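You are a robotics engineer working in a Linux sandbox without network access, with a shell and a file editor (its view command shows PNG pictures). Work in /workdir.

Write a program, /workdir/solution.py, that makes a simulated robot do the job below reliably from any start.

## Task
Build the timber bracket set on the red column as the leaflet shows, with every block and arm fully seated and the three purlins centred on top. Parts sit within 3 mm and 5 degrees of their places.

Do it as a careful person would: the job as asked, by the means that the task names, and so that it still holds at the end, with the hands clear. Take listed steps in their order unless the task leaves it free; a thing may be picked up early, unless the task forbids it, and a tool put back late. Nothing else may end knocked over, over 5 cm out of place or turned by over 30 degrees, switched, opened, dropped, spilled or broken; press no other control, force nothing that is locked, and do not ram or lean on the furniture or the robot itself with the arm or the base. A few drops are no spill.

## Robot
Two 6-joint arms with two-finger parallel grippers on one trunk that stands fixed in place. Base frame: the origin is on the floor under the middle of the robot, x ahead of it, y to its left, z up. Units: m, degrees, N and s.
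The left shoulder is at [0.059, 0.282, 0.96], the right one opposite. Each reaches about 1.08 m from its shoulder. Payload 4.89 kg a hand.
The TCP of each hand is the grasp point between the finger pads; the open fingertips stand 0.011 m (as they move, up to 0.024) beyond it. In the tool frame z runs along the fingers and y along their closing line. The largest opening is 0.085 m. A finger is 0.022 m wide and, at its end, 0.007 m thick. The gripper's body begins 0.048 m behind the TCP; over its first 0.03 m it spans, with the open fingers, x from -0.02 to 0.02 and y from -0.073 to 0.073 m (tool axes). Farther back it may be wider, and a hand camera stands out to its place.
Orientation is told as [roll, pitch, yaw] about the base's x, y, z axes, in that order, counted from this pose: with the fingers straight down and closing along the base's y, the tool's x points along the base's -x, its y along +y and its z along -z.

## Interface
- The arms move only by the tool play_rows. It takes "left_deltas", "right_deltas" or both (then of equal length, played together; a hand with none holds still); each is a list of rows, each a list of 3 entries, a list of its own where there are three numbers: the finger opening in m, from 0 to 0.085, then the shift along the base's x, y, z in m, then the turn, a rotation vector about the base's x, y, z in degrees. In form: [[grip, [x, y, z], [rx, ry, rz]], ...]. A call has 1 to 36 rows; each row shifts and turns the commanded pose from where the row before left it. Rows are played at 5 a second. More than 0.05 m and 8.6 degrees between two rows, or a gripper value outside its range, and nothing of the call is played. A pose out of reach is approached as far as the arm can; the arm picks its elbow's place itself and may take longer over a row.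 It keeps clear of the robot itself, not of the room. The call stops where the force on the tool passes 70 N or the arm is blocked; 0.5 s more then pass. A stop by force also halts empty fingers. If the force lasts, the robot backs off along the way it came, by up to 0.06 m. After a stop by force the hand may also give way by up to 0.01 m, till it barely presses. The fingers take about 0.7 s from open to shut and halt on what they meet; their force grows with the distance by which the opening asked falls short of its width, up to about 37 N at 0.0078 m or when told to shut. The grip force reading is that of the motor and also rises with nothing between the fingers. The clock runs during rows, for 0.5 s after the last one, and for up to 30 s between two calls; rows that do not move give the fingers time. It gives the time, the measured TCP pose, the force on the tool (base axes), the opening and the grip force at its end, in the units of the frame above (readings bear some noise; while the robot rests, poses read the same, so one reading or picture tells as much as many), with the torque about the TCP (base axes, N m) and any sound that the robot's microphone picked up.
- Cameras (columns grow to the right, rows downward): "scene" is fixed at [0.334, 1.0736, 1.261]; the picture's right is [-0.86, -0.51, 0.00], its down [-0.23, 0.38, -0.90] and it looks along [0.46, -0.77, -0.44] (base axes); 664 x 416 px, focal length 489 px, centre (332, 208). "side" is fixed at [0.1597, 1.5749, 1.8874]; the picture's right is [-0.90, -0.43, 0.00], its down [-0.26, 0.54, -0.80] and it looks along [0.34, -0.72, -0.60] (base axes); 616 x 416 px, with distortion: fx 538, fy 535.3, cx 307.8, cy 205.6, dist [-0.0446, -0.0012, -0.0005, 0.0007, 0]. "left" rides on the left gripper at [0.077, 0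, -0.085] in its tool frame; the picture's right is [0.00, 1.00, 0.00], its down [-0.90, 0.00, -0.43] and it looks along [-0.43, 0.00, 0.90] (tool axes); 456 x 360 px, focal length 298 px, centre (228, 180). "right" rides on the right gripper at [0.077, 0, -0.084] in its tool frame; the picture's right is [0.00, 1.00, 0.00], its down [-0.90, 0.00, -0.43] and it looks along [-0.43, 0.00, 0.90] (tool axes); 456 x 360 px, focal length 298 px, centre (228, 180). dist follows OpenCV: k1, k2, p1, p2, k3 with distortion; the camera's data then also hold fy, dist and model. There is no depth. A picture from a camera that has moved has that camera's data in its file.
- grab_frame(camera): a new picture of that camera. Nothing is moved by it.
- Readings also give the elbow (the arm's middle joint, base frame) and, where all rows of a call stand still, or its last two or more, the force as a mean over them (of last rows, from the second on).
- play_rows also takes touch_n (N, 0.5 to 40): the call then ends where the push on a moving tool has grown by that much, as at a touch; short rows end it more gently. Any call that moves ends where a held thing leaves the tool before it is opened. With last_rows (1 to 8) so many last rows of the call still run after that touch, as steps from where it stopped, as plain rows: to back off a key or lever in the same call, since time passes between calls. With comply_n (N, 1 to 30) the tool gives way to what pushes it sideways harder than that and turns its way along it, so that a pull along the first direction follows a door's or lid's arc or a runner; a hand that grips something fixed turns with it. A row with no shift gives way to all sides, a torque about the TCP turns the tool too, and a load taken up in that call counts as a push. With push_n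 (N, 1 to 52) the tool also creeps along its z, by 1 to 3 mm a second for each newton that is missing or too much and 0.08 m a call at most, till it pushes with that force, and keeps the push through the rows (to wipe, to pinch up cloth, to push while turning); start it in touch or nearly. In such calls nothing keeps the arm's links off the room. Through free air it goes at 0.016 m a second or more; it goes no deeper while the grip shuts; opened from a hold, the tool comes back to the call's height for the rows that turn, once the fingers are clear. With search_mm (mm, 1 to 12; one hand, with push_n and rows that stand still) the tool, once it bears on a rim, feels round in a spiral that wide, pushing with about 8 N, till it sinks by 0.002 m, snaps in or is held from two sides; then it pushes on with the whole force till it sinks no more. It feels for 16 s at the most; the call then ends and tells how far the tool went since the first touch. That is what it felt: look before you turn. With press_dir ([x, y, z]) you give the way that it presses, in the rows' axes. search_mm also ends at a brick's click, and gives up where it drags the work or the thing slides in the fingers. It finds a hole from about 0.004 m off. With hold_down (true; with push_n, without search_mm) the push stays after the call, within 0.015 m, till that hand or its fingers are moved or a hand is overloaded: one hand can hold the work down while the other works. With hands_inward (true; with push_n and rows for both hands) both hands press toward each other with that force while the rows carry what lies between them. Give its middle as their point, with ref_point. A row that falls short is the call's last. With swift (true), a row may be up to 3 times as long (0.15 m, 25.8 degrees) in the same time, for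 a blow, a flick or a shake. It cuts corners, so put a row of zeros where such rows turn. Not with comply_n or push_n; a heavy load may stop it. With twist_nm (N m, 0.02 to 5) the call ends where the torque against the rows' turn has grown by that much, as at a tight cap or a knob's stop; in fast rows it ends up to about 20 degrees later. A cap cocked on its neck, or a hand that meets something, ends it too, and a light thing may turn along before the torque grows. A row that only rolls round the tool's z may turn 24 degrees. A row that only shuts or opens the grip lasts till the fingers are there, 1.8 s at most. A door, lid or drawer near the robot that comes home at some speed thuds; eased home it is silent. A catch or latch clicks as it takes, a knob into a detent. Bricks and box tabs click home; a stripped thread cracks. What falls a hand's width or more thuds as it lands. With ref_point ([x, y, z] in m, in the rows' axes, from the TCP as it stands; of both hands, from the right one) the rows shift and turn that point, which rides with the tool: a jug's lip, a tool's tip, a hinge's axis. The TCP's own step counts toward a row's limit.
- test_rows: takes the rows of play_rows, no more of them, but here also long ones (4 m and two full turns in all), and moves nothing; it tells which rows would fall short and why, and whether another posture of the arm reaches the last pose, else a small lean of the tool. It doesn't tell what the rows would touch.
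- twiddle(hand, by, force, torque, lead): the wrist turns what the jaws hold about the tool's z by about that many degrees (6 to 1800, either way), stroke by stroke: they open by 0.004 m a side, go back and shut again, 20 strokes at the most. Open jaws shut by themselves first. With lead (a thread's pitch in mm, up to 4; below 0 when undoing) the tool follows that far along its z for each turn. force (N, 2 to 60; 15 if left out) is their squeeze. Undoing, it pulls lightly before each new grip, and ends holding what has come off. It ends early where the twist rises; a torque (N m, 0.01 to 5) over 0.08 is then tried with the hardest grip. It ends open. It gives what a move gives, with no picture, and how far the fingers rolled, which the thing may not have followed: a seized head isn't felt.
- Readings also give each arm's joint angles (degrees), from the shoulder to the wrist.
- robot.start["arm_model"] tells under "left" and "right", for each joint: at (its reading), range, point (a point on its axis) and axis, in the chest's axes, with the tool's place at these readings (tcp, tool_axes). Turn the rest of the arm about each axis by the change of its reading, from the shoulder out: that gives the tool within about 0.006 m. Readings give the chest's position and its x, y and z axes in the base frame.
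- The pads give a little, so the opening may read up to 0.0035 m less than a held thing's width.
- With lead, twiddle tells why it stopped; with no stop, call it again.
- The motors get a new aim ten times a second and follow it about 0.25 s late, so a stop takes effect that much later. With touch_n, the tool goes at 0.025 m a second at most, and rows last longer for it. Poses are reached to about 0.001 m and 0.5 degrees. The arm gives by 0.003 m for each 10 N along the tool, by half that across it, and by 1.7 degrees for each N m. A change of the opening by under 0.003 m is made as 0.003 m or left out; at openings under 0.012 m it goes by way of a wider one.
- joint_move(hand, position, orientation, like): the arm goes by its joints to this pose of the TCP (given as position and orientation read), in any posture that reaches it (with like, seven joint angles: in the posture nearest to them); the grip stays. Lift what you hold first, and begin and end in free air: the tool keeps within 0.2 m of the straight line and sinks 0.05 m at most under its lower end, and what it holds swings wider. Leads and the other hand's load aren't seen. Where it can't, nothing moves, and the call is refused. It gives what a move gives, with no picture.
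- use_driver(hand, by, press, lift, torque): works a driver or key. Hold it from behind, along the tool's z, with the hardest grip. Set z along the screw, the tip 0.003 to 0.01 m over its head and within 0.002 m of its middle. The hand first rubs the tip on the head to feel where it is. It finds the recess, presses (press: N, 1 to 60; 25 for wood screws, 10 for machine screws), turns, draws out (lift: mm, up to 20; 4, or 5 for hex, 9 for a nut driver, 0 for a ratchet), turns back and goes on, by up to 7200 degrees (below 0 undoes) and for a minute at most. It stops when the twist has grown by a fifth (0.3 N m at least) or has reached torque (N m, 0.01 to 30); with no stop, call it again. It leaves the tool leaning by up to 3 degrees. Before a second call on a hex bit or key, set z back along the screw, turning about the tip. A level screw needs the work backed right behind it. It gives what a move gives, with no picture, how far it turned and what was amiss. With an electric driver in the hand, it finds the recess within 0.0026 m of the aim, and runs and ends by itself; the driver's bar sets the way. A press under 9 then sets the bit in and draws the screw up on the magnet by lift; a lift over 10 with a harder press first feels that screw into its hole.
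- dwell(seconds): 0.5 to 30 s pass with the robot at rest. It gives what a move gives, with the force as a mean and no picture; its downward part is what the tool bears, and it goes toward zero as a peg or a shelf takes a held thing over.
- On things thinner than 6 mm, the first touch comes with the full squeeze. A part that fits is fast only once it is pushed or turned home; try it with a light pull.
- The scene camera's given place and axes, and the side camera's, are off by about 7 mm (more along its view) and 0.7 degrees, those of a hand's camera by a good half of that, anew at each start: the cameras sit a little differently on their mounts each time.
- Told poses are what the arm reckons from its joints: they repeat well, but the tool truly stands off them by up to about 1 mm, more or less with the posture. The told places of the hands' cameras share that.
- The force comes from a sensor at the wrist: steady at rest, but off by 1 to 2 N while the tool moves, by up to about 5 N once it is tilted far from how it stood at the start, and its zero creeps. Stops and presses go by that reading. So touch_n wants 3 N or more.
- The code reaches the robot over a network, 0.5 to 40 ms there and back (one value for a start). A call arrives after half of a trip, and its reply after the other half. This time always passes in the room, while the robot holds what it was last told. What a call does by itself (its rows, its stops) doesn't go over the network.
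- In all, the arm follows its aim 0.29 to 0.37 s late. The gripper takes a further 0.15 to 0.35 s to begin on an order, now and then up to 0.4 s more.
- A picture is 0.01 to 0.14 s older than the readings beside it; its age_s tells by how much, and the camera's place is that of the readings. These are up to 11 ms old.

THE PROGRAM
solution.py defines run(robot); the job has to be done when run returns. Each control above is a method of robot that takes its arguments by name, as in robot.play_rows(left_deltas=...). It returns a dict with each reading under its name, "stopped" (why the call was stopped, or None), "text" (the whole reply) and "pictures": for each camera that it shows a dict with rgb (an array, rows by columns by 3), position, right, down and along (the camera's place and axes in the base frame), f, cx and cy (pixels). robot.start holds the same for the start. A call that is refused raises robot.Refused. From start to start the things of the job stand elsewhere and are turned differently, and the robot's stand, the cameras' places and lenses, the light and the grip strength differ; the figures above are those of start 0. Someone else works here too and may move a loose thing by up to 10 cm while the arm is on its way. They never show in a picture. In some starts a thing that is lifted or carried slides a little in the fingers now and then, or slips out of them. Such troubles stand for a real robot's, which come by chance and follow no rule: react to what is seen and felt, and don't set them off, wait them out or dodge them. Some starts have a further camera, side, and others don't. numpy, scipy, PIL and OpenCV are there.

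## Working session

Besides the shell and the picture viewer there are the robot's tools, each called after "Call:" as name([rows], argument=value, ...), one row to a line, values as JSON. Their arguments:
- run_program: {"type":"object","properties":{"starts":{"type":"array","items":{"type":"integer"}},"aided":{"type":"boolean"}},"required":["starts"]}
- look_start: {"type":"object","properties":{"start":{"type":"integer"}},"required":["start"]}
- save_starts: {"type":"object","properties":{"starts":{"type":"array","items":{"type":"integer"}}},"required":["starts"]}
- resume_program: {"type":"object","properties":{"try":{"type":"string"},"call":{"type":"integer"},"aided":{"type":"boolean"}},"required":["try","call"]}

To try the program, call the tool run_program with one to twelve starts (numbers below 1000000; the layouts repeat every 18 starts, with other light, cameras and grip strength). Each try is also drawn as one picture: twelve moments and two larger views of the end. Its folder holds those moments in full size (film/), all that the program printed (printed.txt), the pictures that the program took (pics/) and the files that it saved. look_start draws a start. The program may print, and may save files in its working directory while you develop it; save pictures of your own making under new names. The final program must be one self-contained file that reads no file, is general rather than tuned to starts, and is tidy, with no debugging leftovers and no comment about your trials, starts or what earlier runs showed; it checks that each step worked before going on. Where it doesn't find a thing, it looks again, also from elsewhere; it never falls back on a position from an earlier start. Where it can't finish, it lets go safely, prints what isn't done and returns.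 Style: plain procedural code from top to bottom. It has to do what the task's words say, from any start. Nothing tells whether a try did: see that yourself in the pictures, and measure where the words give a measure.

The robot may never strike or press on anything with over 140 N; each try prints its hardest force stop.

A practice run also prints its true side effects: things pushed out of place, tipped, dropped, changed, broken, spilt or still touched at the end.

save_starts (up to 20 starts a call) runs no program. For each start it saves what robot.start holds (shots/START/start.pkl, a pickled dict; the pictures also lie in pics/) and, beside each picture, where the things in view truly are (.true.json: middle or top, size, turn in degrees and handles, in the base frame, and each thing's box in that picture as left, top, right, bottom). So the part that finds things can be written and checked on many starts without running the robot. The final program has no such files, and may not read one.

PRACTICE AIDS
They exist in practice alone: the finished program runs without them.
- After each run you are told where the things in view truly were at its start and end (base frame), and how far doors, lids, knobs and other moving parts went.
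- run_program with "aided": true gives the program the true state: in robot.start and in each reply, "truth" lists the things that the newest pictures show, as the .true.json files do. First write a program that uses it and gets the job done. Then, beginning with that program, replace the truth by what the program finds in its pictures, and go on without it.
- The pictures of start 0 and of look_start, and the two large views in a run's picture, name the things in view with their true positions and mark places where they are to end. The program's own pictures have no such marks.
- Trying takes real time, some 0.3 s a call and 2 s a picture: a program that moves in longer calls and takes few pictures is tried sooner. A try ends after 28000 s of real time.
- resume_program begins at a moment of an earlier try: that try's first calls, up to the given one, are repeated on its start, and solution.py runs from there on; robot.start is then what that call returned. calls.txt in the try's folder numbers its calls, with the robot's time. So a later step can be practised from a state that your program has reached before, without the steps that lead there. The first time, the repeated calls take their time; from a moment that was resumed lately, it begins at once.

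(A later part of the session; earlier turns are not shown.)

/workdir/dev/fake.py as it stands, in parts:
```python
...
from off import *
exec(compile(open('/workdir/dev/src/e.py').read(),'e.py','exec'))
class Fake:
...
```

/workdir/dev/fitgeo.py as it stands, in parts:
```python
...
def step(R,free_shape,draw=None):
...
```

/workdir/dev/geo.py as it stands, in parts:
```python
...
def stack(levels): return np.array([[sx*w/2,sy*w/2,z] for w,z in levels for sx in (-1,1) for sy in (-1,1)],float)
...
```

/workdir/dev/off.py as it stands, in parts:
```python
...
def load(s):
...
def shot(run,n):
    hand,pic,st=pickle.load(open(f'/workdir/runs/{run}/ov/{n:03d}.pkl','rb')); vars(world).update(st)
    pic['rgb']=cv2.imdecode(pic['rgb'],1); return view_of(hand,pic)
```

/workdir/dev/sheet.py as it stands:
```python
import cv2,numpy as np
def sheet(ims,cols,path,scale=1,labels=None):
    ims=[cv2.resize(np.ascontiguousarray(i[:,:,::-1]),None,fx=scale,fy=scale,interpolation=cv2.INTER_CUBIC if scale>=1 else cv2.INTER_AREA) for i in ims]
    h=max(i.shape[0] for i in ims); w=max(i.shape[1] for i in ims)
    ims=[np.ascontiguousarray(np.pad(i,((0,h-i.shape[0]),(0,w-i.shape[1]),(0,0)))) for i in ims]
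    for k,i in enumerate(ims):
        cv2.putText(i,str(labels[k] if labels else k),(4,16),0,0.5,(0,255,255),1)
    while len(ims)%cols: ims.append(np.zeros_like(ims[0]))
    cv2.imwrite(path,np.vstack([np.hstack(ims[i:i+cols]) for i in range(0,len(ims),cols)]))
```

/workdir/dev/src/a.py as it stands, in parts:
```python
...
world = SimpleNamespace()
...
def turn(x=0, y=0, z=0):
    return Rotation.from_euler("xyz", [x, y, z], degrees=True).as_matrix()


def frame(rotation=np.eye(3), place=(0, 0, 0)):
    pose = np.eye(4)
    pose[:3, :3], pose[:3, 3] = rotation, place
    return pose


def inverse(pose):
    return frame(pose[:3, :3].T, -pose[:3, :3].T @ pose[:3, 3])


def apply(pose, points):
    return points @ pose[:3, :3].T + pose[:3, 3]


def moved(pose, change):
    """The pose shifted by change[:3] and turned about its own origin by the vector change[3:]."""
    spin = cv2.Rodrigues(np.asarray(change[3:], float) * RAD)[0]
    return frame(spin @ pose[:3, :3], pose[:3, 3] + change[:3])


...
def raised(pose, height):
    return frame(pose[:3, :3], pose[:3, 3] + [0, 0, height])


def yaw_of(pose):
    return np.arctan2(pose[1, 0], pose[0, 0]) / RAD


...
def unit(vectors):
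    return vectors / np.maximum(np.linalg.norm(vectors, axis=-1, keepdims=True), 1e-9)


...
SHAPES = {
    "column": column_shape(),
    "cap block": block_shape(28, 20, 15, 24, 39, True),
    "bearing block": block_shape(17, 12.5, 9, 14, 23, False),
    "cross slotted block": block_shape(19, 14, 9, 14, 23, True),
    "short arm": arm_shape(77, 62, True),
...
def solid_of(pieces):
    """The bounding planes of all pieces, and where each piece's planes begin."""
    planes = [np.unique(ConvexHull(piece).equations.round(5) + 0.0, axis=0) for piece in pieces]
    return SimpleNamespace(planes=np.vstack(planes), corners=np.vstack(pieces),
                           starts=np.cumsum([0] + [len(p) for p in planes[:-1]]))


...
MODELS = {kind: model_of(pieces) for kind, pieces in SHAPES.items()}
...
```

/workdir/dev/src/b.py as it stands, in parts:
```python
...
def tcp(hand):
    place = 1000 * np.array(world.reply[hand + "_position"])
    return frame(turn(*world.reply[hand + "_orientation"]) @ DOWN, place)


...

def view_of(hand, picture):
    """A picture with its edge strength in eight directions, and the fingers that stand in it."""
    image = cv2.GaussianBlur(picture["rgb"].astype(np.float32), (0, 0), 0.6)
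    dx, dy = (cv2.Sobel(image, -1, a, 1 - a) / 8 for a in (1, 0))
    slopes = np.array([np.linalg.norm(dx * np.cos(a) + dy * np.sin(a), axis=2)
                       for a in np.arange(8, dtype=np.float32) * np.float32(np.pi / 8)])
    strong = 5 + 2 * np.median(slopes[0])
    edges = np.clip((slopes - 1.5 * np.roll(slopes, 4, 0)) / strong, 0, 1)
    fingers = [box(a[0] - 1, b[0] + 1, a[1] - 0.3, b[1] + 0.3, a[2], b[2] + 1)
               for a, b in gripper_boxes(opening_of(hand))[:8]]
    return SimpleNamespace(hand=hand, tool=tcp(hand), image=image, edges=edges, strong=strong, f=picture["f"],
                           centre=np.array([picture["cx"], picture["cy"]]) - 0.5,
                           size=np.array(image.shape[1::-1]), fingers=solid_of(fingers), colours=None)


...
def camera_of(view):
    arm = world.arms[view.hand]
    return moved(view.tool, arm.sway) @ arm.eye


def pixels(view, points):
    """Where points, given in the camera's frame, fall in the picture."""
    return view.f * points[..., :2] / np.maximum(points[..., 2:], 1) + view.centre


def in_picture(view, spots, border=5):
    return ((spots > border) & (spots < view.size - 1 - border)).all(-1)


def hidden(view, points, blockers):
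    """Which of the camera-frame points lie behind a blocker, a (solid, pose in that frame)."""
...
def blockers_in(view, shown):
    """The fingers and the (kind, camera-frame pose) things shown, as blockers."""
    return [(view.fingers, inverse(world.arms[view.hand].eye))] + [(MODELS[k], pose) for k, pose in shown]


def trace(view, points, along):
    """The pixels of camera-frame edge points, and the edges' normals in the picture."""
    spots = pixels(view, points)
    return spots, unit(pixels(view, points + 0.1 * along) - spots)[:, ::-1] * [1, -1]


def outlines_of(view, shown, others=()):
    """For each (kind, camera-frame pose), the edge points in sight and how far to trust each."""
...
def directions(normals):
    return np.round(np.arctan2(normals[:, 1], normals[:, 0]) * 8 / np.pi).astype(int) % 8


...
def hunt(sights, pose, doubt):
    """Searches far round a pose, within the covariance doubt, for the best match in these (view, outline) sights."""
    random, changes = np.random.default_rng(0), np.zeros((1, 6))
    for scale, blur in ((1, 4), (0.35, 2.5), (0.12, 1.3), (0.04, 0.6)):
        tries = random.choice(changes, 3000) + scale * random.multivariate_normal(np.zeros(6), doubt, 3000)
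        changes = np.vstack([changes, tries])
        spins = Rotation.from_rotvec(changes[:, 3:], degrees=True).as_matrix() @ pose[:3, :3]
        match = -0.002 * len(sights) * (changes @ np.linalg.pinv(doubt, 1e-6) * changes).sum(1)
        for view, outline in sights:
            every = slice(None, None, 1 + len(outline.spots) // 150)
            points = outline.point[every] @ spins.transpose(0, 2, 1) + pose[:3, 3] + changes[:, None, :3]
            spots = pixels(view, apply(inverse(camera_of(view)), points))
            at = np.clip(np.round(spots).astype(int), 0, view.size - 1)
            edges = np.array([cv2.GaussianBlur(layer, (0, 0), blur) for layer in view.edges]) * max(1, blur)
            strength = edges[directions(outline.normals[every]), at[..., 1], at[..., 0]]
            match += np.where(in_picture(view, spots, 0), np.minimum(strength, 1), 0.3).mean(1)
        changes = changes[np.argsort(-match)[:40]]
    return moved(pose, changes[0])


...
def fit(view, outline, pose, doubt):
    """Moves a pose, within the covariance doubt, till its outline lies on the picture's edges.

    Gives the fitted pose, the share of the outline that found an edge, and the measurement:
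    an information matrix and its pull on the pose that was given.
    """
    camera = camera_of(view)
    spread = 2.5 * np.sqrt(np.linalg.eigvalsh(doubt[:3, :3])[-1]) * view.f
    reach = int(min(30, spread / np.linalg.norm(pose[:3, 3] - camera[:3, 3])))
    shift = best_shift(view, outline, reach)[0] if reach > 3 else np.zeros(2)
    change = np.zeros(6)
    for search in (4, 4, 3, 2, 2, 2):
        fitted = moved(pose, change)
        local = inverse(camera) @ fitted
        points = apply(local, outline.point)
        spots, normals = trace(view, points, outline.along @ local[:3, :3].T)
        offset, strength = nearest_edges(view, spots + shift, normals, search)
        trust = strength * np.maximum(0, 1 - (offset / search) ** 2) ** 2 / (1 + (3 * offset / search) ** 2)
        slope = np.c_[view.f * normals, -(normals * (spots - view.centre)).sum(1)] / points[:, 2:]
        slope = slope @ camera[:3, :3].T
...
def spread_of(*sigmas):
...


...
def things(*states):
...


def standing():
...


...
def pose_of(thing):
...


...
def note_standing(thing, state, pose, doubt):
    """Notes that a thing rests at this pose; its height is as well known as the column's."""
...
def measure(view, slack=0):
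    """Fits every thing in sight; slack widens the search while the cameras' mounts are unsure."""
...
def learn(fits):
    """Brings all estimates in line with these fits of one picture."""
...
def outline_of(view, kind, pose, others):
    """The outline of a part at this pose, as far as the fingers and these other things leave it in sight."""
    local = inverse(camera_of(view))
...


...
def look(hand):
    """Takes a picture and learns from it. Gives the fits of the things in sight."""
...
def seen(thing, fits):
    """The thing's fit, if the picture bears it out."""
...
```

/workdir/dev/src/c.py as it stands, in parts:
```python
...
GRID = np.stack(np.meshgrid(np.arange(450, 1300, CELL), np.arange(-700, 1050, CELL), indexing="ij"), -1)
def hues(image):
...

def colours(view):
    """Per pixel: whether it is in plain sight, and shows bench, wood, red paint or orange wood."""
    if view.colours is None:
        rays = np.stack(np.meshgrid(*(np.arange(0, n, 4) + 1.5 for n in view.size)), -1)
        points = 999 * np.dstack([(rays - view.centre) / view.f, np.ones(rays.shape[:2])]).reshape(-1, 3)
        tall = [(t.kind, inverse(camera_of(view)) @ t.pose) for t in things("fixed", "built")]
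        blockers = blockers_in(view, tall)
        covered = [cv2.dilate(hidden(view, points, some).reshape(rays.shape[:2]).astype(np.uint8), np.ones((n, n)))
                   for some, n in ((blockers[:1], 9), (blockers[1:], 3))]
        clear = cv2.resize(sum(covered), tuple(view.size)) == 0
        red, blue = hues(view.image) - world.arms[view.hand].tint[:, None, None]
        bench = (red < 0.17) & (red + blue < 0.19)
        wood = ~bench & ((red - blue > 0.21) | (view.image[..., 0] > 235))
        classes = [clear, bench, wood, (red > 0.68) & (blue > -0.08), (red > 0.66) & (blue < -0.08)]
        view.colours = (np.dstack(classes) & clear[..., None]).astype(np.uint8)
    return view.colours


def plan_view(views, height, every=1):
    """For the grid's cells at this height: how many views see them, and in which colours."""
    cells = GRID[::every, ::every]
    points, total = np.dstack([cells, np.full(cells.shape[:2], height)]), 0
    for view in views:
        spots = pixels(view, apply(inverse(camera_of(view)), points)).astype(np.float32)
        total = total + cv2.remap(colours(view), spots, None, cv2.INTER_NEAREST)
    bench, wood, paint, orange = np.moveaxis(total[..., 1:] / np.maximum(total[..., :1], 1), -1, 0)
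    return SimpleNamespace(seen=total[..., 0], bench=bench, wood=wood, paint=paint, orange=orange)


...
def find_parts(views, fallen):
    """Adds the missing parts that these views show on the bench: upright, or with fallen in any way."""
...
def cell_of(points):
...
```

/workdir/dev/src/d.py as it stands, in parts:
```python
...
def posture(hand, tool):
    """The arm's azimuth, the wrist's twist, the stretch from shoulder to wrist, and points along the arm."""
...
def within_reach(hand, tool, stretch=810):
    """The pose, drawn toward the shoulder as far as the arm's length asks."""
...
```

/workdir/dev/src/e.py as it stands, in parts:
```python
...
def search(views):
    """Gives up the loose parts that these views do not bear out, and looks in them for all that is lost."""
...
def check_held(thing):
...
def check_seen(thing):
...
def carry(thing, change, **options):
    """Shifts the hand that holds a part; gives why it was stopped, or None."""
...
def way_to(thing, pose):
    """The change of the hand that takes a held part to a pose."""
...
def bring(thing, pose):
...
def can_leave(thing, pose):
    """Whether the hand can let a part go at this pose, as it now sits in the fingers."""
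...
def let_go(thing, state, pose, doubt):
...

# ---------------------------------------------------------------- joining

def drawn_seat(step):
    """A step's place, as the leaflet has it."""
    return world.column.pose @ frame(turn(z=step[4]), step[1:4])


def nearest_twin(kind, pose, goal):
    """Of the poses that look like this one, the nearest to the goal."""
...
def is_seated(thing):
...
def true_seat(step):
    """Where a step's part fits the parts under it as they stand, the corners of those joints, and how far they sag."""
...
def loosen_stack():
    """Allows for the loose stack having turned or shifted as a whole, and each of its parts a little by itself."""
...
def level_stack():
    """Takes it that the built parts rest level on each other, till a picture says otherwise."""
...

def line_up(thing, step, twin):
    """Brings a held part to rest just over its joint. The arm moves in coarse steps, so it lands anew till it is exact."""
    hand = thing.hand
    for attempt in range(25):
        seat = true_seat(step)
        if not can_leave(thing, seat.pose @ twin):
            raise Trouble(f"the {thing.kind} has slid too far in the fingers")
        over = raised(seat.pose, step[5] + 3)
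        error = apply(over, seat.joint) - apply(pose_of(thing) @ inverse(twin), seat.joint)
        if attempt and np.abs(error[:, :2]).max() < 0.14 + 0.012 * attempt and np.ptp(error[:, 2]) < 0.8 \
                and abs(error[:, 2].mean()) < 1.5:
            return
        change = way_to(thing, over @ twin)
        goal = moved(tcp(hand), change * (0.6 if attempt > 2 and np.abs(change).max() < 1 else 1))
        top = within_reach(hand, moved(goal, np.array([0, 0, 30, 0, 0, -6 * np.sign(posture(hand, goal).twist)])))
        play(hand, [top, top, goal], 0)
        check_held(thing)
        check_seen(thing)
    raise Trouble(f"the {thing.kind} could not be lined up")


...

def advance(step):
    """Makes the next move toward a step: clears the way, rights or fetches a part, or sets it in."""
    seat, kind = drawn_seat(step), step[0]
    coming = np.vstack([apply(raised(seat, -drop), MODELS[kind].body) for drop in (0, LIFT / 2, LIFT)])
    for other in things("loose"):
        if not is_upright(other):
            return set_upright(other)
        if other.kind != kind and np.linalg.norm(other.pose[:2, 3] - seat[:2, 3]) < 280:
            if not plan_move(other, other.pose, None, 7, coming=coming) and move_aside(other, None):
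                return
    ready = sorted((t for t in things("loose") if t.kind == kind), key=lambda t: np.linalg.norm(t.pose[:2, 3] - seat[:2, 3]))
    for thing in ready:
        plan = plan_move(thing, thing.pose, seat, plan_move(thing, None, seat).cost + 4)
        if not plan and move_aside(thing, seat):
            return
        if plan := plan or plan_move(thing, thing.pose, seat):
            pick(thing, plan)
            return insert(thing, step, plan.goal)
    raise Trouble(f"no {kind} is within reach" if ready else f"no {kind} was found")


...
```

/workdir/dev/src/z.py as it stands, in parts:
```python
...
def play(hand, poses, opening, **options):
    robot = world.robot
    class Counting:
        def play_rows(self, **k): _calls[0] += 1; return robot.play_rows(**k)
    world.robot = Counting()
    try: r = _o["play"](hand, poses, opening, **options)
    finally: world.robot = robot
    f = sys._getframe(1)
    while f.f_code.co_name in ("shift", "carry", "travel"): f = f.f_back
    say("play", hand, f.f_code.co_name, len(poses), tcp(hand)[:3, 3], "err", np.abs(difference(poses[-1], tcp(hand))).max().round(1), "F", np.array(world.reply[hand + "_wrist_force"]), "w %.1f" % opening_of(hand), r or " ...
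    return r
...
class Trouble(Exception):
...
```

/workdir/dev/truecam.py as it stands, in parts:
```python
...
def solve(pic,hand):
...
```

View /workdir/dev/a.png

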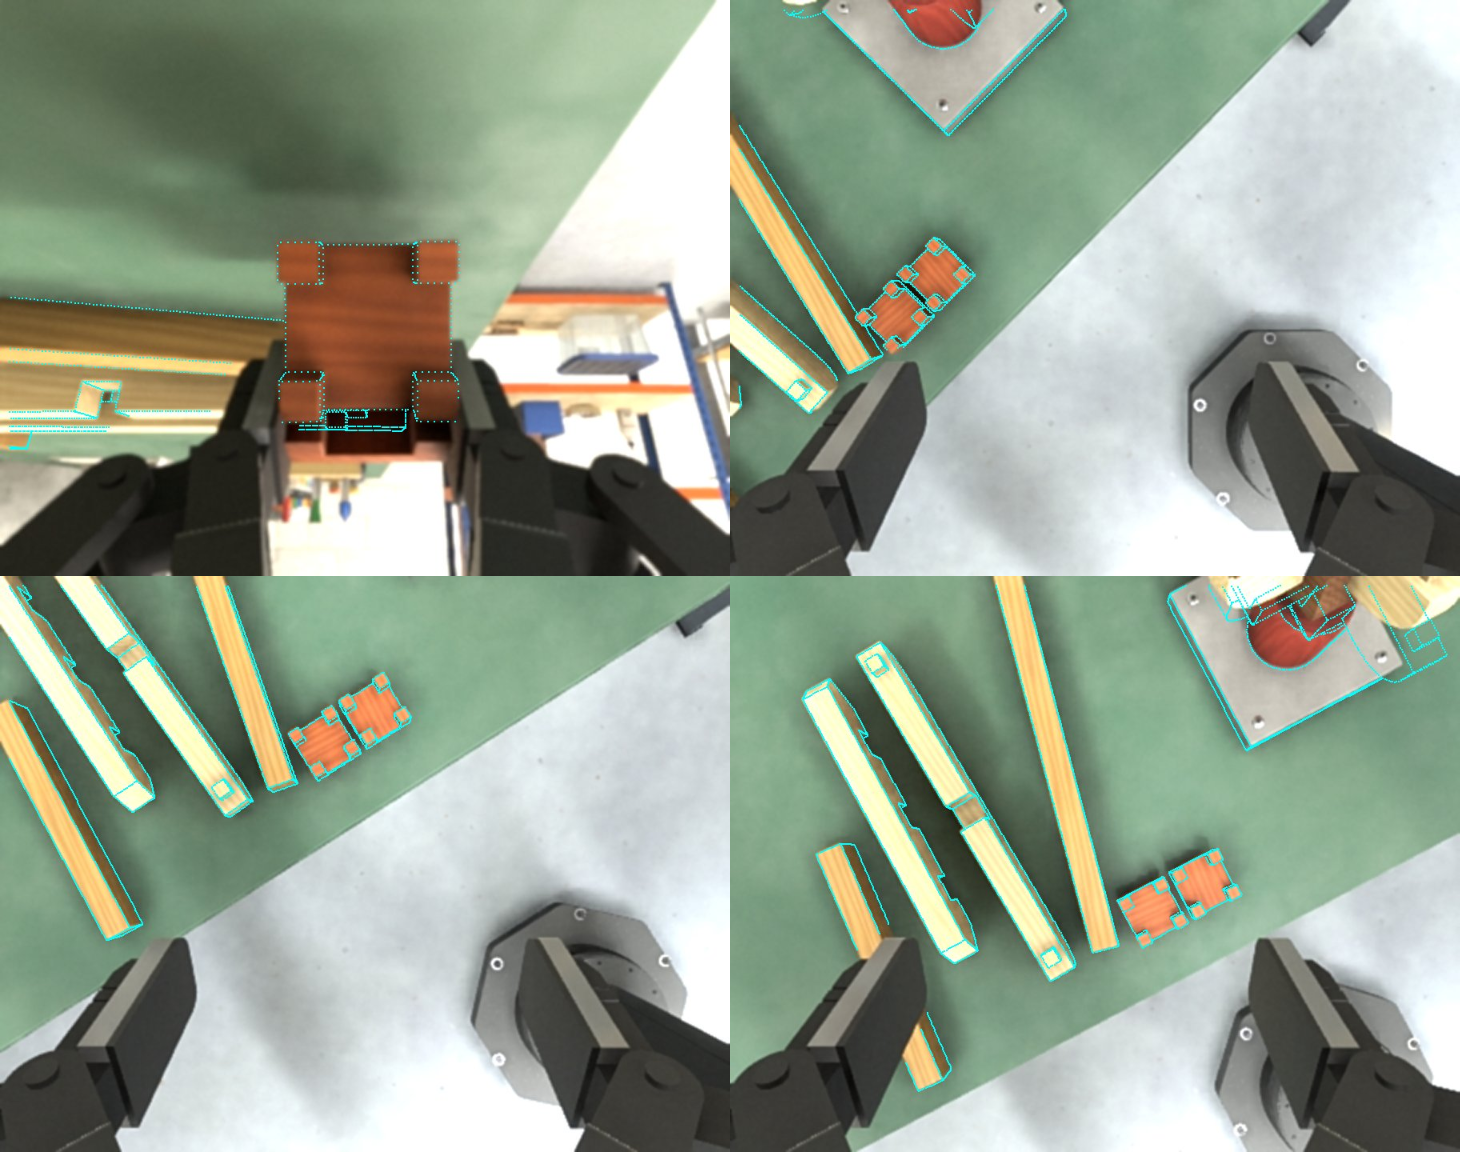

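```bash
cd /workdir; cp -r dev/src dev/src_v2; python3 - <<'E'
import re
p='dev/src/e.py'; s=open(p).read()
a=s.index('def line_up('); b=s.index('def advance(')
s=s[:a]+'''def line_up(thing, step, aim):
    """Brings a held part to rest just over its joint. The arm moves in coarse steps, so it lands anew till it is exact."""
    hand = thing.hand
    for attempt in range(25):
        seat = true_seat(step)
        if not can_leave(thing, seat.pose @ aim):
            raise Trouble(f"the {thing.kind} has slid too far in the fingers")
        over = raised(seat.pose, step[5] + 3 + seat.sag)
        error = apply(over, seat.joint) - apply(pose_of(thing) @ inverse(aim), seat.joint)
        if attempt and np.abs(error[:, :2]).max() < 0.14 + 0.012 * attempt and np.ptp(error[:, 2]) < 0.8 \\
                and abs(error[:, 2].mean()) < 1.5:
            return
        change = way_to(thing, over @ aim)
        if not attempt and carry(thing, change, touch_n=5):
            raise Trouble(f"something lies in the way of the {thing.kind}")
        goal = moved(tcp(hand), way_to(thing, over @ aim) * (0.6 if attempt > 2 and np.abs(change).max() < 1 else 1))
        top = within_reach(hand, moved(goal, np.array([0, 0, 30, 0, 0, -6 * np.sign(posture(hand, goal).twist)])))
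        play(hand, [top, top, goal], 0)
        check_held(thing)
        check_seen(thing)
    raise Trouble(f"the {thing.kind} could not be lined up")


def lower(thing, step, aim):
    """Lowers a lined-up part past each rim of its joint. Tells whether it went home without bearing on the stack."""
    rims, limit = (30, 15, 9) if step[5] == 30 else (step[5],), 1.5 if any(step[1:3]) else 3
    unloaded = upward_force(thing.hand)
    for stage, height in enumerate([rim - 2.5 for rim in rims] + [HOVER]):
        seat = true_seat(step)
        change = way_to(thing, raised(seat.pose, height) @ aim)
        stopped = carry(thing, change if stage else change * [0, 0, 1, 0, 0, 0], stride=2, touch_n=4)
        loosen_stack()
        check_seen(thing)
        caught = stopped or upward_force(thing.hand) > unloaded + limit
        if caught and way_to(thing, seat.pose @ aim)[2] < -0.7 or true_seat(step).sag > seat.sag + 1:
            return False
    return True


def square_up(thing, step, twin):
    """Eases a part that is home, and the loose stack with it, back toward the drawn place."""
    goal, corners = raised(drawn_seat(step), HOVER) @ twin, MODELS[thing.kind].corners
    drift = np.abs(apply(goal, corners) - apply(pose_of(thing), corners))[:, :2].max()
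    if drift > 0.8:
        carry(thing, way_to(thing, goal) * min(1, 1.2 / drift), touch_n=3)
        loosen_stack()
        check_seen(thing)


def insert(thing, step, goal):
    """Sets a held part in. A block aims outward along its arm: caught on its tenon's outer edge, it would tip the arm."""
    twin = inverse(drawn_seat(step)) @ nearest_twin(thing.kind, drawn_seat(step), goal)
    outward = np.clip(turn(z=step[4])[:2, 0] @ step[1:3], -1.1, 1.1)
    level_stack()
    bring(thing, raised(true_seat(step).pose, step[5] + 33) @ twin)
    for along, across in NUDGES:
        aim = frame(place=(outward + along, across, 0)) @ twin
        check_seen(thing)
        line_up(thing, step, aim)
        if lower(thing, step, aim):
            break
        carry(thing, way_to(thing, raised(drawn_seat(step), step[5] + 33) @ twin) * [0, 0, 1, 0, 0, 0], stride=4)
        level_stack()
    else:
        raise Trouble(f"the {thing.kind} does not go in")
    square_up(thing, step, twin)
    thing.step, landed = step, pose_of(thing) @ inverse(twin)
    let_go(thing, "built", frame(turn(z=yaw_of(landed)), [*landed[:2, 3], drawn_seat(step)[2, 3]]),
           spread_of(0.4, 0.4, 0.1, 0.1, 0.1, 0.6))
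    loosen_stack()
    if not seen(thing, look(thing.hand)):
        thing.state = "lost"
    elif not is_seated(thing):
        thing.state = "loose"
    if thing.state != "built":
        raise Trouble(f"the {thing.kind} did not stay in its seat")


'''+s[b:]
s=s.replace('''# ---------------------------------------------------------------- joining

''','''# ---------------------------------------------------------------- joining

HOVER = 1.0  # how far over its seat a part is let go, so that the hand never bears on the stack
NUDGES = [(0, 0), (0, 0.4), (0, -0.4), (0.5, 0), (-0.5, 0), (0, 0.8), (0, -0.8)]  # along and across, try by try


''')
open(p,'w').write(s)
p='dev/src/b.py'; s=open(p).read()
s=s.replace('''def view_of(''','''def upward_force(hand):
    return world.reply.get(hand + "_mean force", world.reply[hand + "_wrist_force"])[2]


def view_of(''',1)
open(p,'w').write(s)
p='dev/src/z.py'; s=open(p).read()
s=s.replace('np.array(world.reply[hand + "_wrist_force"])','np.array(world.reply.get(hand + "_mean force", world.reply[hand + "_wrist_force"]))')
open(p,'w').write(s)
E
cat dev/fake.py | head -60; dev/mk.sh dev
```

```text
# dry run of planning and routes without pictures
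from off import *
exec(compile(open('/workdir/dev/src/e.py').read(),'e.py','exec'))
class Fake:
    Refused=RuntimeError
    def play_rows(self,**k):
        hand='left' if 'left_deltas' in k else 'right'; T=tcp(hand)
        for g,d,r in k[hand+'_deltas']:
            assert np.linalg.norm(d)<=.05 and np.linalg.norm(r)<=8.6,(d,r)
            T=moved(T,np.r_[np.array(d)*1000,r]); p=posture(hand,T)
            if p.stretch>815 or abs(p.twist)>174: print('   LIMIT',hand,round(p.stretch),round(p.twist),sys._getframe(2).f_code.co_name)
            self.rows+=1
        self.rows+=3
        r=dict(world.reply); r[hand+'_position']=T[:3,3]/1000; r[hand+'_orientation']=Rotation.from_matrix(T[:3,:3]@DOWN).as_euler('xyz',degrees=True)
        r[hand+'_grip_width']=g if g else self.w/1000; r['stopped']=None
        return r
def look(hand): return [SimpleNamespace(thing=t,support=1,size=100,surprise=0,change=np.zeros(6)) for t in world.things]
_pick=pick
def desc(p):
    g=p.grasp.tool; tip=g[:3,3]+fingertip(p.grasp.width)*g[:3,2]
    return '%s%d,%d,%d c%.1f%s'%(p.hand[0].upper(),round(np.arctan2(-g[0,2],-g[2,2])/RAD),round(tip[0]),tip[2],p.cost,'n' if p.opening<p.grasp.width+10 else '')
def pick(thing,plan):
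    world.robot.w=plan.grasp.width; out.append(('ASIDE ' if sys._getframe(1).f_code.co_name!='advance' else '')+desc(plan)+(' skew' if plan.opening==85 else '')); _pick(thing,plan)
last=[0]; _route=route
def route(*a):
    last[0]=a; return _route(*a)
import off; off.route=route
if __name__=='__main__':
  for s in eval(sys.argv[1]):
    restore(s); world.robot=Fake(); world.robot.rows=0; world.reply=pickle.load(open(f'/workdir/shots/{s}/start.pkl','rb')); t0=time.time(); out=[]
    try:
        for hand in ("right", "left"):
            make_way_for(hand)
            for twist, tilt in ((90, 10), (0, -12), (-80, 10), (-150, 25)):
                travel(hand, viewpoint(hand, world.column.pose[:3, 3] + [0, 0, 30], 250, twist, tilt), 85)
        for k in range(40):
            for t in things('lost'): t.state='loose'
            if not open_steps(): break
            step=open_steps()[0]; advance(step)
        inspect(); out.append('open %d'%len(open_steps()))
    except Trouble as e:
        out.append('TROUBLE %s %s'%(e,step)); pickle.dump(({k:v for k,v in vars(world).items() if k!='robot'},last[0],step),open(f'/tmp/f{s}.pkl','wb'))
    print(s,world.column.pose[:2,3].round(),'%.0fs cpu %.0fs sim'%(time.time()-t0,world.robot.rows/5),' | '.join(out),flush=True)
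```

```bash
cd /workdir; python3 - <<'E'
p='dev/src/c.py'; s=open(p).read()
a=s.index('def colours(view):'); b=s.index('def plan_view(')
s=s[:a]+'''def covered_by(view, blockers, margin):
    """The pixels that lie behind these blockers, or within a margin of them."""
    rays = np.stack(np.meshgrid(*(np.arange(0, n, 2) + 0.5 for n in view.size)), -1)
    points = 999 * np.dstack([(rays - view.centre) / view.f, np.ones(rays.shape[:2])])
    mask = hidden(view, points.reshape(-1, 3), blockers).reshape(rays.shape[:2]).astype(np.uint8)
    return cv2.dilate(cv2.resize(mask, tuple(view.size)), np.ones((2 * margin + 1,) * 2)) > 0


def materials(view):
    """Per pixel: whether it shows bench, wood, red paint or orange wood."""
    red, blue = hues(view.image) - world.arms[view.hand].tint[:, None, None]
    bench = (red < 0.17) & (red + blue < 0.19)
    wood = ~bench & ((red - blue > 0.21) | (view.image[..., 0] > 235))
    return [bench, wood, (red > 0.68) & (blue > -0.08), (red > 0.66) & (blue < -0.08)]


def colours(view):
    """Per pixel: whether neither the fingers nor the set hide it, and then its materials."""
    if view.colours is None:
        blockers = blockers_in(view, [(t.kind, inverse(camera_of(view)) @ t.pose) for t in things("fixed", "built")])
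        clear = ~covered_by(view, blockers[:1], 16) & ~covered_by(view, blockers[1:], 4)
        view.colours = (np.dstack([clear, *materials(view)]) & clear[..., None]).astype(np.uint8)
    return view.colours


'''+s[b:]
s+='''

# ---------------------------------------------------------------- finding a part that lies anyhow

DRUM = solid_of(SHAPES["column"][1:])


def unexplained(view):
    """What a picture shows beyond the known things: wood (1, but -1.5 where there is none), and edges."""
    local = inverse(camera_of(view))
    shown = [(thing.kind, local @ thing.pose) for thing in standing()]
    fingers, _, *parts = blockers_in(view, shown)
    known = covered_by(view, parts + [(DRUM, local @ world.column.pose)], 2)
    wood = np.where(cv2.dilate(materials(view)[1].astype(np.uint8), np.ones((3, 3))), 1 - known, -1.5 * ~known)
    drawn = np.zeros(view.edges.shape, np.uint8)
    for outline in outlines_of(view, shown):
        x, y = np.round(outline.spots).astype(int).T
        drawn[directions(outline.normals), y, x] = 1
    drawn = np.array([cv2.dilate(layer, np.ones((4, 4))) for layer in drawn + np.roll(drawn, 1, 0) + np.roll(drawn, -1, 0)])
    clear = ~covered_by(view, [fingers], 8)
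    return SimpleNamespace(view=view, wood=np.float32(wood * clear), edges=view.edges * (drawn == 0) * clear)


def sample_at(layers, view, points, *more):
    """The values of a picture's layers at camera-frame points; nothing outside the picture."""
    spots = pixels(view, points)
    x, y = np.moveaxis(np.clip(np.round(spots).astype(int), 0, view.size - 1), -1, 0)
    return layers[(*more, y, x)] * in_picture(view, spots, 0)


def stray_guesses(kind, clues, places):
    """The poses with their middle near these places that best explain the clues; each guess climbs by itself."""
    model, random = MODELS[kind], np.random.default_rng(0)
    middle, half = (model.low + model.high) / 2, (model.high - model.low) / 2
    some = random.choice(len(model.edges[0]), 110, replace=False)
    point, along, one, two, smooth = (part[some].astype(np.float32) for part in model.edges)
    point = point - np.float32(middle)

    def merit_of(places, spins, blur):
        merit = np.minimum(0, (point @ spins[:, 2].T).min(0) + places[:, 2] - world.bench + 1)
        for clue in clues:
            local = inverse(camera_of(clue.view))
            axes, centre = np.float32(local[:3, :3] @ spins), np.float32(apply(local, places)[:, None])
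            points, sight = point @ axes.transpose(0, 2, 1) + centre, (-centre @ axes)[:, 0]
            front, back = sight @ one.T > 0, sight @ two.T > 0
            normals = trace(clue.view, points, along @ axes.transpose(0, 2, 1))[1]
            edges = sample_at(blurred(clue.edges, blur), clue.view, points, directions(normals))
            edges = (edges - 0.15) * np.where(smooth, front != back, front | back)
            merit += (edges + 0.2 * sample_at(clue.wood, clue.view, points)).mean(1)
        return merit

    lies = np.array([turn(x=x, y=y) for x in (0, 0, 90, 180) for y in ((0, 0, 90) if "block" in kind else (0,))])
    tilts = Rotation.from_rotvec(random.normal(0, 1, (30000, 3)) * random.uniform(0, 30, (30000, 1)), degrees=True)
    spins = (Rotation.from_euler("z", random.uniform(0, 7, (30000, 1))) * tilts).as_matrix() @ random.choice(lies, 30000)
    places = random.choice(places, 30000)
    best = np.argsort(-merit_of(places, spins, 4))[:240]
    for stride, blur, keep in ((6, 4, 240), (4, 3, 200), (3, 2.5, 120), (2, 2, 80), (1.2, 1.3, 50), (0.7, 1, 30), (0.4, 0.7, 20)):
        count = 12000 // len(best)
        noise = random.normal(0, stride, (len(best), count, 6)) * np.linspace(0, 1, count)[:, None]
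        noise = noise.reshape(-1, 6) / np.r_[1, 1, 1, np.sqrt(half @ half - half ** 2)]
        places = np.repeat(places[best], count, 0) + noise[:, :3]
        spins = np.repeat(spins[best], count, 0) @ Rotation.from_rotvec(noise[:, 3:]).as_matrix()
        merit = merit_of(places, spins, blur).reshape(-1, count)
        best = (merit.argmax(1) + count * np.arange(len(merit)))[np.argsort(-merit.max(1))[:keep]]
    return [frame(spin, place - spin @ middle) for place, spin in zip(places[best], spins[best])]


def refined(views, kind, pose):
    """A pose fitted to all these views at once, and how well they bear it out."""
    for doubt in (spread_of(1.5, 1.5, 1.5, 4, 4, 4), spread_of(1, 1, 1, 2, 2, 2)):
        outlines = [(view, outline_of(view, kind, pose, standing())) for view in views]
        fits = [fit(view, outline, pose, doubt) for view, outline in outlines if outline.span.sum() > 15]
        if len(fits) < 2:
            return SimpleNamespace(kind=kind, pose=pose, support=0, merit=-np.inf)
        pose = moved(pose, doubt @ np.linalg.solve(np.eye(6) + sum(f.info for f in fits) @ doubt, sum(f.pull for f in fits)))
    fits = [fit(view, outline, pose, doubt / 100) for view, outline in outlines if outline.span.sum() > 15]
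    sizes = [found.size for found in fits]
    support = np.average([found.support for found in fits], weights=sizes)
    return SimpleNamespace(kind=kind, pose=pose, support=support, merit=(support - 0.5) * sum(sizes))


def find_stray(thing, views):
    """Looks for a lost part at any height and tilt: on the set, on the column's plate or on another part."""
    clues, cells = [unexplained(view) for view in views], GRID[::2, ::2][world.free[::2, ::2]]
    points = np.vstack([np.c_[cells, np.full(len(cells), world.bench + z)] for z in range(8, 230, 6)])
    votes = sum(sample_at(clue.wood, clue.view, apply(inverse(camera_of(clue.view)), points)) for clue in clues)
    points, votes = points[votes >= 1], votes[votes >= 1]
    radius = MODELS[thing.kind].high[0] + 15
    for _ in range(3):
        if not len(points):
            return
        weight = [votes[near].sum() for near in cKDTree(points).query_ball_point(points, 12)]
        spot = points[np.argmax(weight)]
        near = np.linalg.norm(points - spot, axis=1) < 1.5 * radius
        sights = sorted(clues, key=lambda clue: np.linalg.norm(apply(inverse(camera_of(clue.view)), spot) * [2, 3, 1]))[:6]
        places = np.repeat(points[near], np.int32(votes[near]) ** 2, 0)
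        found = max((refined([clue.view for clue in sights], thing.kind, pose)
                     for pose in stray_guesses(thing.kind, sights, places)), key=lambda found: found.merit)
        say("STRAY", thing.kind, spot, "%.2f" % found.support, found.pose[:3, 3], found.pose[2, :3])
        if found.support > 0.68:
            return note_standing(thing, "loose", found.pose, spread_of(1, 1, 1, 2, 2, 2))
        points, votes = points[~near], votes[~near]
'''
open(p,'w').write(s)
p='dev/src/b.py'; s=open(p).read()
s=s.replace('''    return spots, unit(pixels(view, points + 0.1 * along) - spots)[:, ::-1] * [1, -1]''','''    return spots, unit(pixels(view, points + 0.1 * along) - spots)[..., ::-1] * [1, -1]''')
s=s.replace('''np.arctan2(normals[:, 1], normals[:, 0]) * 8 / np.pi).astype(int) % 8
''','''np.arctan2(normals[..., 1], normals[..., 0]) * 8 / np.pi).astype(int) % 8


def blurred(edges, blur):
    return np.minimum(np.array([cv2.GaussianBlur(layer, (0, 0), blur) for layer in edges]) * max(1, blur), 1)
''')
s=s.replace('''            edges = np.array([cv2.GaussianBlur(layer, (0, 0), blur) for layer in view.edges]) * max(1, blur)
            strength = edges[directions(outline.normals[every]), at[..., 1], at[..., 0]]
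            match += np.where(in_picture(view, spots, 0), np.minimum(strength, 1), 0.3).mean(1)''','''            strength = blurred(view.edges, blur)[directions(outline.normals[every]), at[..., 1], at[..., 0]]
            match += np.where(in_picture(view, spots, 0), strength, 0.3).mean(1)''')
open(p,'w').write(s)
E
cat >> dev/off.py <<'E'
exec(compile(open('/workdir/dev/src/e.py').read(),'e.py','exec'))
def say(*a): print(*a)
def scene(run,ns):
    vars(world).update(pickle.load(open(sorted(glob.glob(f'/workdir/runs/{run}/w*.pkl'))[0],'rb')))
    return [shot(run,n) for n in ns]
def draw(view, scale=2, only=None):
    im = cv2.resize(np.clip(view.image * 1.25, 0, 255).astype(np.uint8), None, fx=scale, fy=scale, interpolation=cv2.INTER_CUBIC)
    cam = camera_of(view); ts=[t for t in world.things if t.state != "lost" and (t.state != "held" or t.hand == view.hand)]
    for t,o in zip(ts,outlines_of(view, [(t.kind, inverse(cam) @ pose_of(t)) for t in ts])):
        for p in o.spots if only is None or t is only else []:
            x, y = np.round((p + .5) * scale - .5).astype(int); im[y:y + 2, x:x + 2] = (0, 255, 255)
    return im
def crops(views,spot,only=None,r=60,scale=4,name='a'):
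    out=[]
    for v in views:
        im=np.pad(draw(v,scale,only),((r*scale,)*2,(r*scale,)*2,(0,0)))
        x,y=(np.clip(pixels(v,apply(inverse(camera_of(v)),spot)),0,v.size)*scale).astype(int)
        out.append(im[y:y+2*r*scale,x:x+2*r*scale])
    while len(out)%4: out.append(out[0]*0)
    cv2.imwrite(f'/workdir/dev/{name}.png',np.vstack([np.hstack(out[k:k+4]) for k in range(0,len(out),4)])[...,::-1])
E
cat > dev/x4.py <<'E'
import sys; sys.path.insert(0,'/workdir/dev')
from off import *
vs=scene('015_start8',range(126,130)); t=things('lost')[0]; t0=time.time()
for v in vs: learn([f for f in measure(v) if f.support>.7])
find_stray(t,vs); print(time.time()-t0,t.state)
crops(vs,t.pose[:3,3],t,r=50)
E
export OMP_NUM_THREADS=1 OPENBLAS_NUM_THREADS=1; python3 dev/x4.py
```

```text
STRAY cross slotted block [1050.    -55.    801.57] 0.52 [1053.73  -29.58  809.05] [-0.34 -0.35 -0.87]
STRAY cross slotted block [1025.    -25.    849.57] 0.58 [1028.57  -18.96  828.03] [ 0.84 -0.31  0.46]
STRAY cross slotted block [1055.     10.    783.57] 0.54 [1066.03   -8.83  758.58] [-0.53 -0.76  0.38]
35.633585929870605 lost
```

View /workdir/dev/a.png

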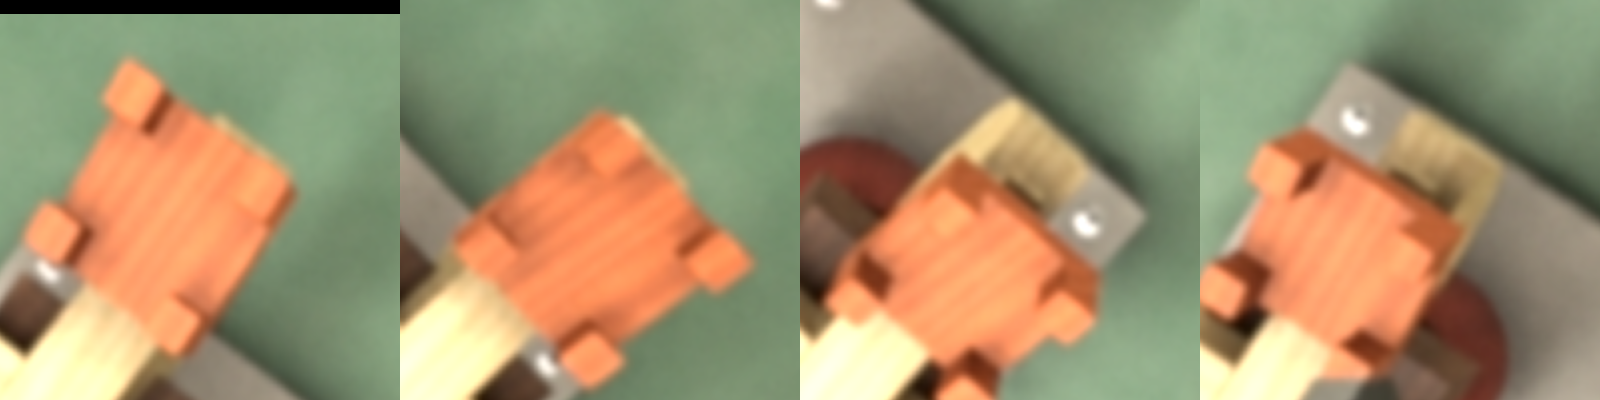

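```bash
cd /workdir; python3 - <<'E'
p='dev/src/c.py'; s=open(p).read()
s=s.replace('''def covered_by(view, blockers, margin):
    """The pixels that lie behind these blockers, or within a margin of them."""
    rays = np.stack(np.meshgrid(*(np.arange(0, n, 2) + 0.5 for n in view.size)), -1)
    points = 999 * np.dstack([(rays - view.centre) / view.f, np.ones(rays.shape[:2])])
    mask = hidden(view, points.reshape(-1, 3), blockers).reshape(rays.shape[:2]).astype(np.uint8)
''','''def rays_of(view, every=1):
    spots = np.stack(np.meshgrid(*(np.arange(0, n, every) + (every - 1) / 2 for n in view.size)), -1)
    return np.dstack([(spots - view.centre) / view.f, np.ones(spots.shape[:2])])


def covered_by(view, blockers, margin):
    """The pixels that lie behind these blockers, or within a margin of them."""
    points = 999 * rays_of(view, 2)
    mask = hidden(view, points.reshape(-1, 3), blockers).reshape(points.shape[:2]).astype(np.uint8)
''')
s=s.replace('''    wood = np.where(cv2.dilate(materials(view)[1].astype(np.uint8), np.ones((3, 3))), 1 - known, -1.5 * ~known)
''','''    camera = camera_of(view)
    rays = rays_of(view) @ camera[:3, :3].T
    behind = camera[:3, 3] + rays * (world.bench - camera[2, 3]) / np.minimum(rays[..., 2:], -0.01)
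    wood = cv2.dilate(materials(view)[1].astype(np.uint8), np.ones((3, 3)))
    wood = np.where(wood, cv2.erode(np.uint8(world.free[cell_of(behind)]), np.ones((9, 9))), -1.5) * ~known
''')
open(p,'w').write(s)
E
export OMP_NUM_THREADS=1 OPENBLAS_NUM_THREADS=1; python3 dev/x4.py
```

```text
STRAY cross slotted block [825.    25.   867.57] 0.88 [821.43   9.7  857.97] [-0.01 -0.32  0.95]
13.44541335105896 loose
```

View /workdir/dev/a.png

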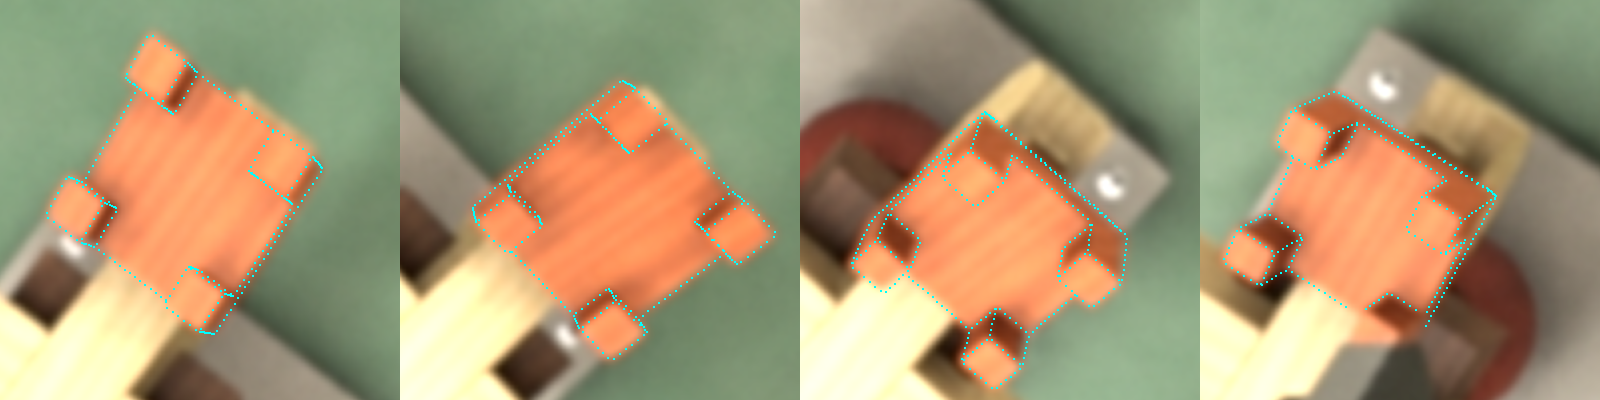

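```bash
cd /workdir; cat > dev/x5.py <<'E'
import sys,re; sys.path.insert(0,'/workdir/dev')
from off import *
def say(*a): log.append(' '.join(map(str,a[3:4])))
import off; off.say=say
for run in sys.argv[1:]:
    n=0; seen_=set(); ns=[]
    for l in open(f'/workdir/runs/{run}/dev.txt'):
        if m:=re.search(r'look (\d+)',l): n=int(m[1]); ns=[]
        if ' sweep ' in l or ' circle ' in l: n+=1; ns.append(n)
        if (m:=re.search(r'SEARCH (.*) loose \[(.*?)\] \[(.*?)\]',l)) and len(ns)==4:
            vs=scene(run,ns); ts=[t for t in things('lost') if t.kind==m[1]]
            if not ts: continue
            t=ts[0]; log=[]; t0=time.time()
            for v in vs: learn([f for f in measure(v) if f.support>.7 and f.surprise<25])
            find_stray(t,vs); p=np.array(m[2].split(),float); mid=(MODELS[t.kind].low+MODELS[t.kind].high)/2
            print(run,ns[0],t.kind,t.state,log,apply(t.pose,mid)-p-mid,t.pose[2,:3],'%.0fs'%(time.time()-t0),flush=True)
E
export OMP_NUM_THREADS=1 OPENBLAS_NUM_THREADS=1; (python3 dev/x5.py 015_start{0,1,2,3,4} > dev/o1.txt 2>&1 & python3 dev/x5.py 015_start{5,6,7,9,10} > dev/o2.txt 2>&1; wait); cat dev/o1.txt dev/o2.txt
```

```text
015_start0 25 bearing block loose ['0.68'] [-0.62 -0.19  5.37] [ 0.23 -0.   -0.97] 14s
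015_start0 147 cross slotted block lost ['0.64', '0.50', '0.45'] [-0.1  -0.04  0.03] [0. 0. 1.] 41s
015_start0 192 cross slotted block lost ['0.63', '0.49', '0.51'] [-0.36  0.69  0.04] [0. 0. 1.] 42s
015_start0 253 short arm loose ['0.97'] [-0.09  0.07  0.76] [-0.   -0.01  1.  ] 16s
015_start0 367 bearing block loose ['0.70'] [-0.04  0.46  9.56] [-0.05  0.09 -0.99] 14s
015_start1 94 cross slotted block lost ['0.66', '0.51', '0.43'] [-0.84  0.04 -0.04] [0. 0. 1.] 40s
015_start1 218 bearing block loose ['0.75'] [0.35 0.16 8.8 ] [-0.05  0.   -1.  ] 14s
015_start1 277 short purlin loose ['0.93'] [-0.16  0.16  0.  ] [0.   0.03 1.  ] 15s
015_start2 58 bearing block lost ['0.65', '0.54', '0.42'] [-0.17  0.15 -0.  ] [-0. -0.  1.] 39s
015_start3 54 crossing arm loose ['0.93'] [ 0.03 -0.04  0.45] [-0. -0.  1.] 15s
015_start3 143 cross slotted block lost ['0.62', '0.47', '0.52'] [ 0.19  0.21 -0.  ] [0. 0. 1.] 39s
015_start3 291 bearing block loose ['0.96'] [-0.1  -0.13  0.42] [-0.01 -0.02  1.  ] 13s
015_start4 83 short arm loose ['0.95'] [ 0.02 -0.06  0.54] [-0.    0.01  1.  ] 15s
015_start4 184 bearing block lost ['0.67', '0.00', '0.52'] [ 0.26 -0.03  0.01] [0. 0. 1.] 39s
015_start4 237 bearing block loose ['0.71'] [-0.18  0.24  8.3 ] [-0.04  0.12 -0.99] 13s
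015_start5 24 cap block loose ['0.91'] [-0.02  0.01  0.3 ] [0.   0.01 1.  ] 15s
015_start5 143 long arm loose ['0.97'] [ 0.06 -0.04  0.59] [0.   0.01 1.  ] 15s
015_start5 182 bearing block loose ['0.72'] [0.07 0.05 9.75] [ 0.04  0.   -1.  ] 14s
015_start5 288 long purlin loose ['0.93'] [-0.16 -0.41  1.42] [-0.    0.03  1.  ] 17s
015_start6 135 short arm loose ['0.94'] [ 0.08 -0.04 -0.01] [-0.  0.  1.] 16s
015_start6 183 bearing block lost ['0.67', '0.59', '0.45'] [0.14 0.7  0.01] [0. 0. 1.] 40s
015_start7 162 bearing block lost ['0.63', '0.48', '0.35'] [ 0.   -0.2   0.06] [0. 0. 1.] 39s
015_start7 185 bearing block lost ['0.65', '0.51', '0.42'] [ 0.81 -0.1  -0.  ] [0. 0. 1.] 40s
015_start9 133 crossing arm loose ['0.98'] [-0.12 -0.01  0.96] [ 0. -0.  1.] 14s
015_start9 165 bearing block loose ['0.97'] [-0.15 -0.13  0.87] [-0. -0.  1.] 14s
015_start9 307 beam loose ['0.99'] [-0.11 -0.01  0.96] [0.   0.01 1.  ] 15s
015_start10 191 bearing block loose ['0.71'] [-0.72 -0.12  9.4 ] [ 0.14  0.03 -0.99] 14s
015_start10 244 bearing block loose ['0.72'] [ 0.06 -0.12  9.13] [-0.    0.02 -1.  ] 13s
```

```bash
cd /workdir; cat > dev/x6.py <<'E'
import sys,re; sys.path.insert(0,'/workdir/dev')
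from off import *
import off
src=open('/workdir/dev/src/c.py').read()
src=src.replace('''        best = (merit.argmax(1)''','''        up=spins[:,2,2].reshape(-1,count)[np.arange(len(merit)),merit.argmax(1)]; m=merit.max(1); print(stride,'best %.2f'%m.max(),'n up',(up>.9).sum(),'best up %.2f'%m[up>.9].max(initial=-9),'true',merit_of(apply(TRUE,middle)[None],TRUE[None,:3,:3],blur))
        best = (merit.argmax(1)''')
exec(src,vars(off))
for run,n in (('015_start7',162),('015_start0',147),('015_start10',191)):
    vs=scene(run,range(n,n+4)); t=things('lost')[0]
    for v in vs: learn([f for f in measure(v) if f.support>.7 and f.surprise<25])
    find_parts(vs,True); off.TRUE=t.pose.copy(); t.state='lost'
    r=refined(vs,t.kind,off.TRUE); print('true support',r.support,r.merit)
    find_stray(t,vs)
E
export OMP_NUM_THREADS=1 OPENBLAS_NUM_THREADS=1; python3 dev/x6.py | awk '/true support/{c=0} {c++} c<10'
```

```text
true support 0.8887916397102664 108.38641567511701
6 best 2.95 n up 30 best up 2.52 true [2.53]
4 best 2.93 n up 31 best up 2.56 true [2.44]
3 best 2.85 n up 32 best up 2.49 true [2.37]
2 best 2.70 n up 27 best up 2.39 true [2.29]
1.2 best 2.35 n up 0 best up -9.00 true [2.12]
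0.7 best 2.04 n up 0 best up -9.00 true [1.91]
0.4 best 2.12 n up 0 best up -9.00 true [2.]
STRAY bearing block [655.   -75.   759.75] 0.63 [660.86 -70.71 771.1 ] [ 0.01  0.11 -0.99]
true support 0.8940518755822096 111.74521014885322
6 best 3.23 n up 8 best up 2.50 true [2.34]
4 best 3.07 n up 9 best up 2.44 true [2.28]
3 best 2.91 n up 9 best up 2.39 true [2.25]
2 best 2.68 n up 0 best up -9.00 true [2.19]
1.2 best 2.28 n up 0 best up -9.00 true [2.05]
0.7 best 1.98 n up 0 best up -9.00 true [1.89]
0.4 best 2.09 n up 0 best up -9.00 true [1.98]
STRAY cross slotted block [650.   280.   759.93] 0.64 [658.9  288.28 766.35] [ 0.09 -0.12 -0.99]
true support 0.9431607210210288 123.77175773338814
6 best 3.06 n up 24 best up 2.70 true [2.5]
4 best 2.95 n up 25 best up 2.61 true [2.43]
3 best 2.86 n up 23 best up 2.56 true [2.39]
2 best 2.74 n up 18 best up 2.48 true [2.32]
1.2 best 2.36 n up 4 best up 2.22 true [2.16]
0.7 best 2.03 n up 0 best up -9.00 true [1.93]
0.4 best 2.13 n up 0 best up -9.00 true [2.06]
STRAY bearing block [625.   -75.   759.56] 0.71 [627.26 -69.63 771.84] [ 0.14  0.03 -0.99]
```

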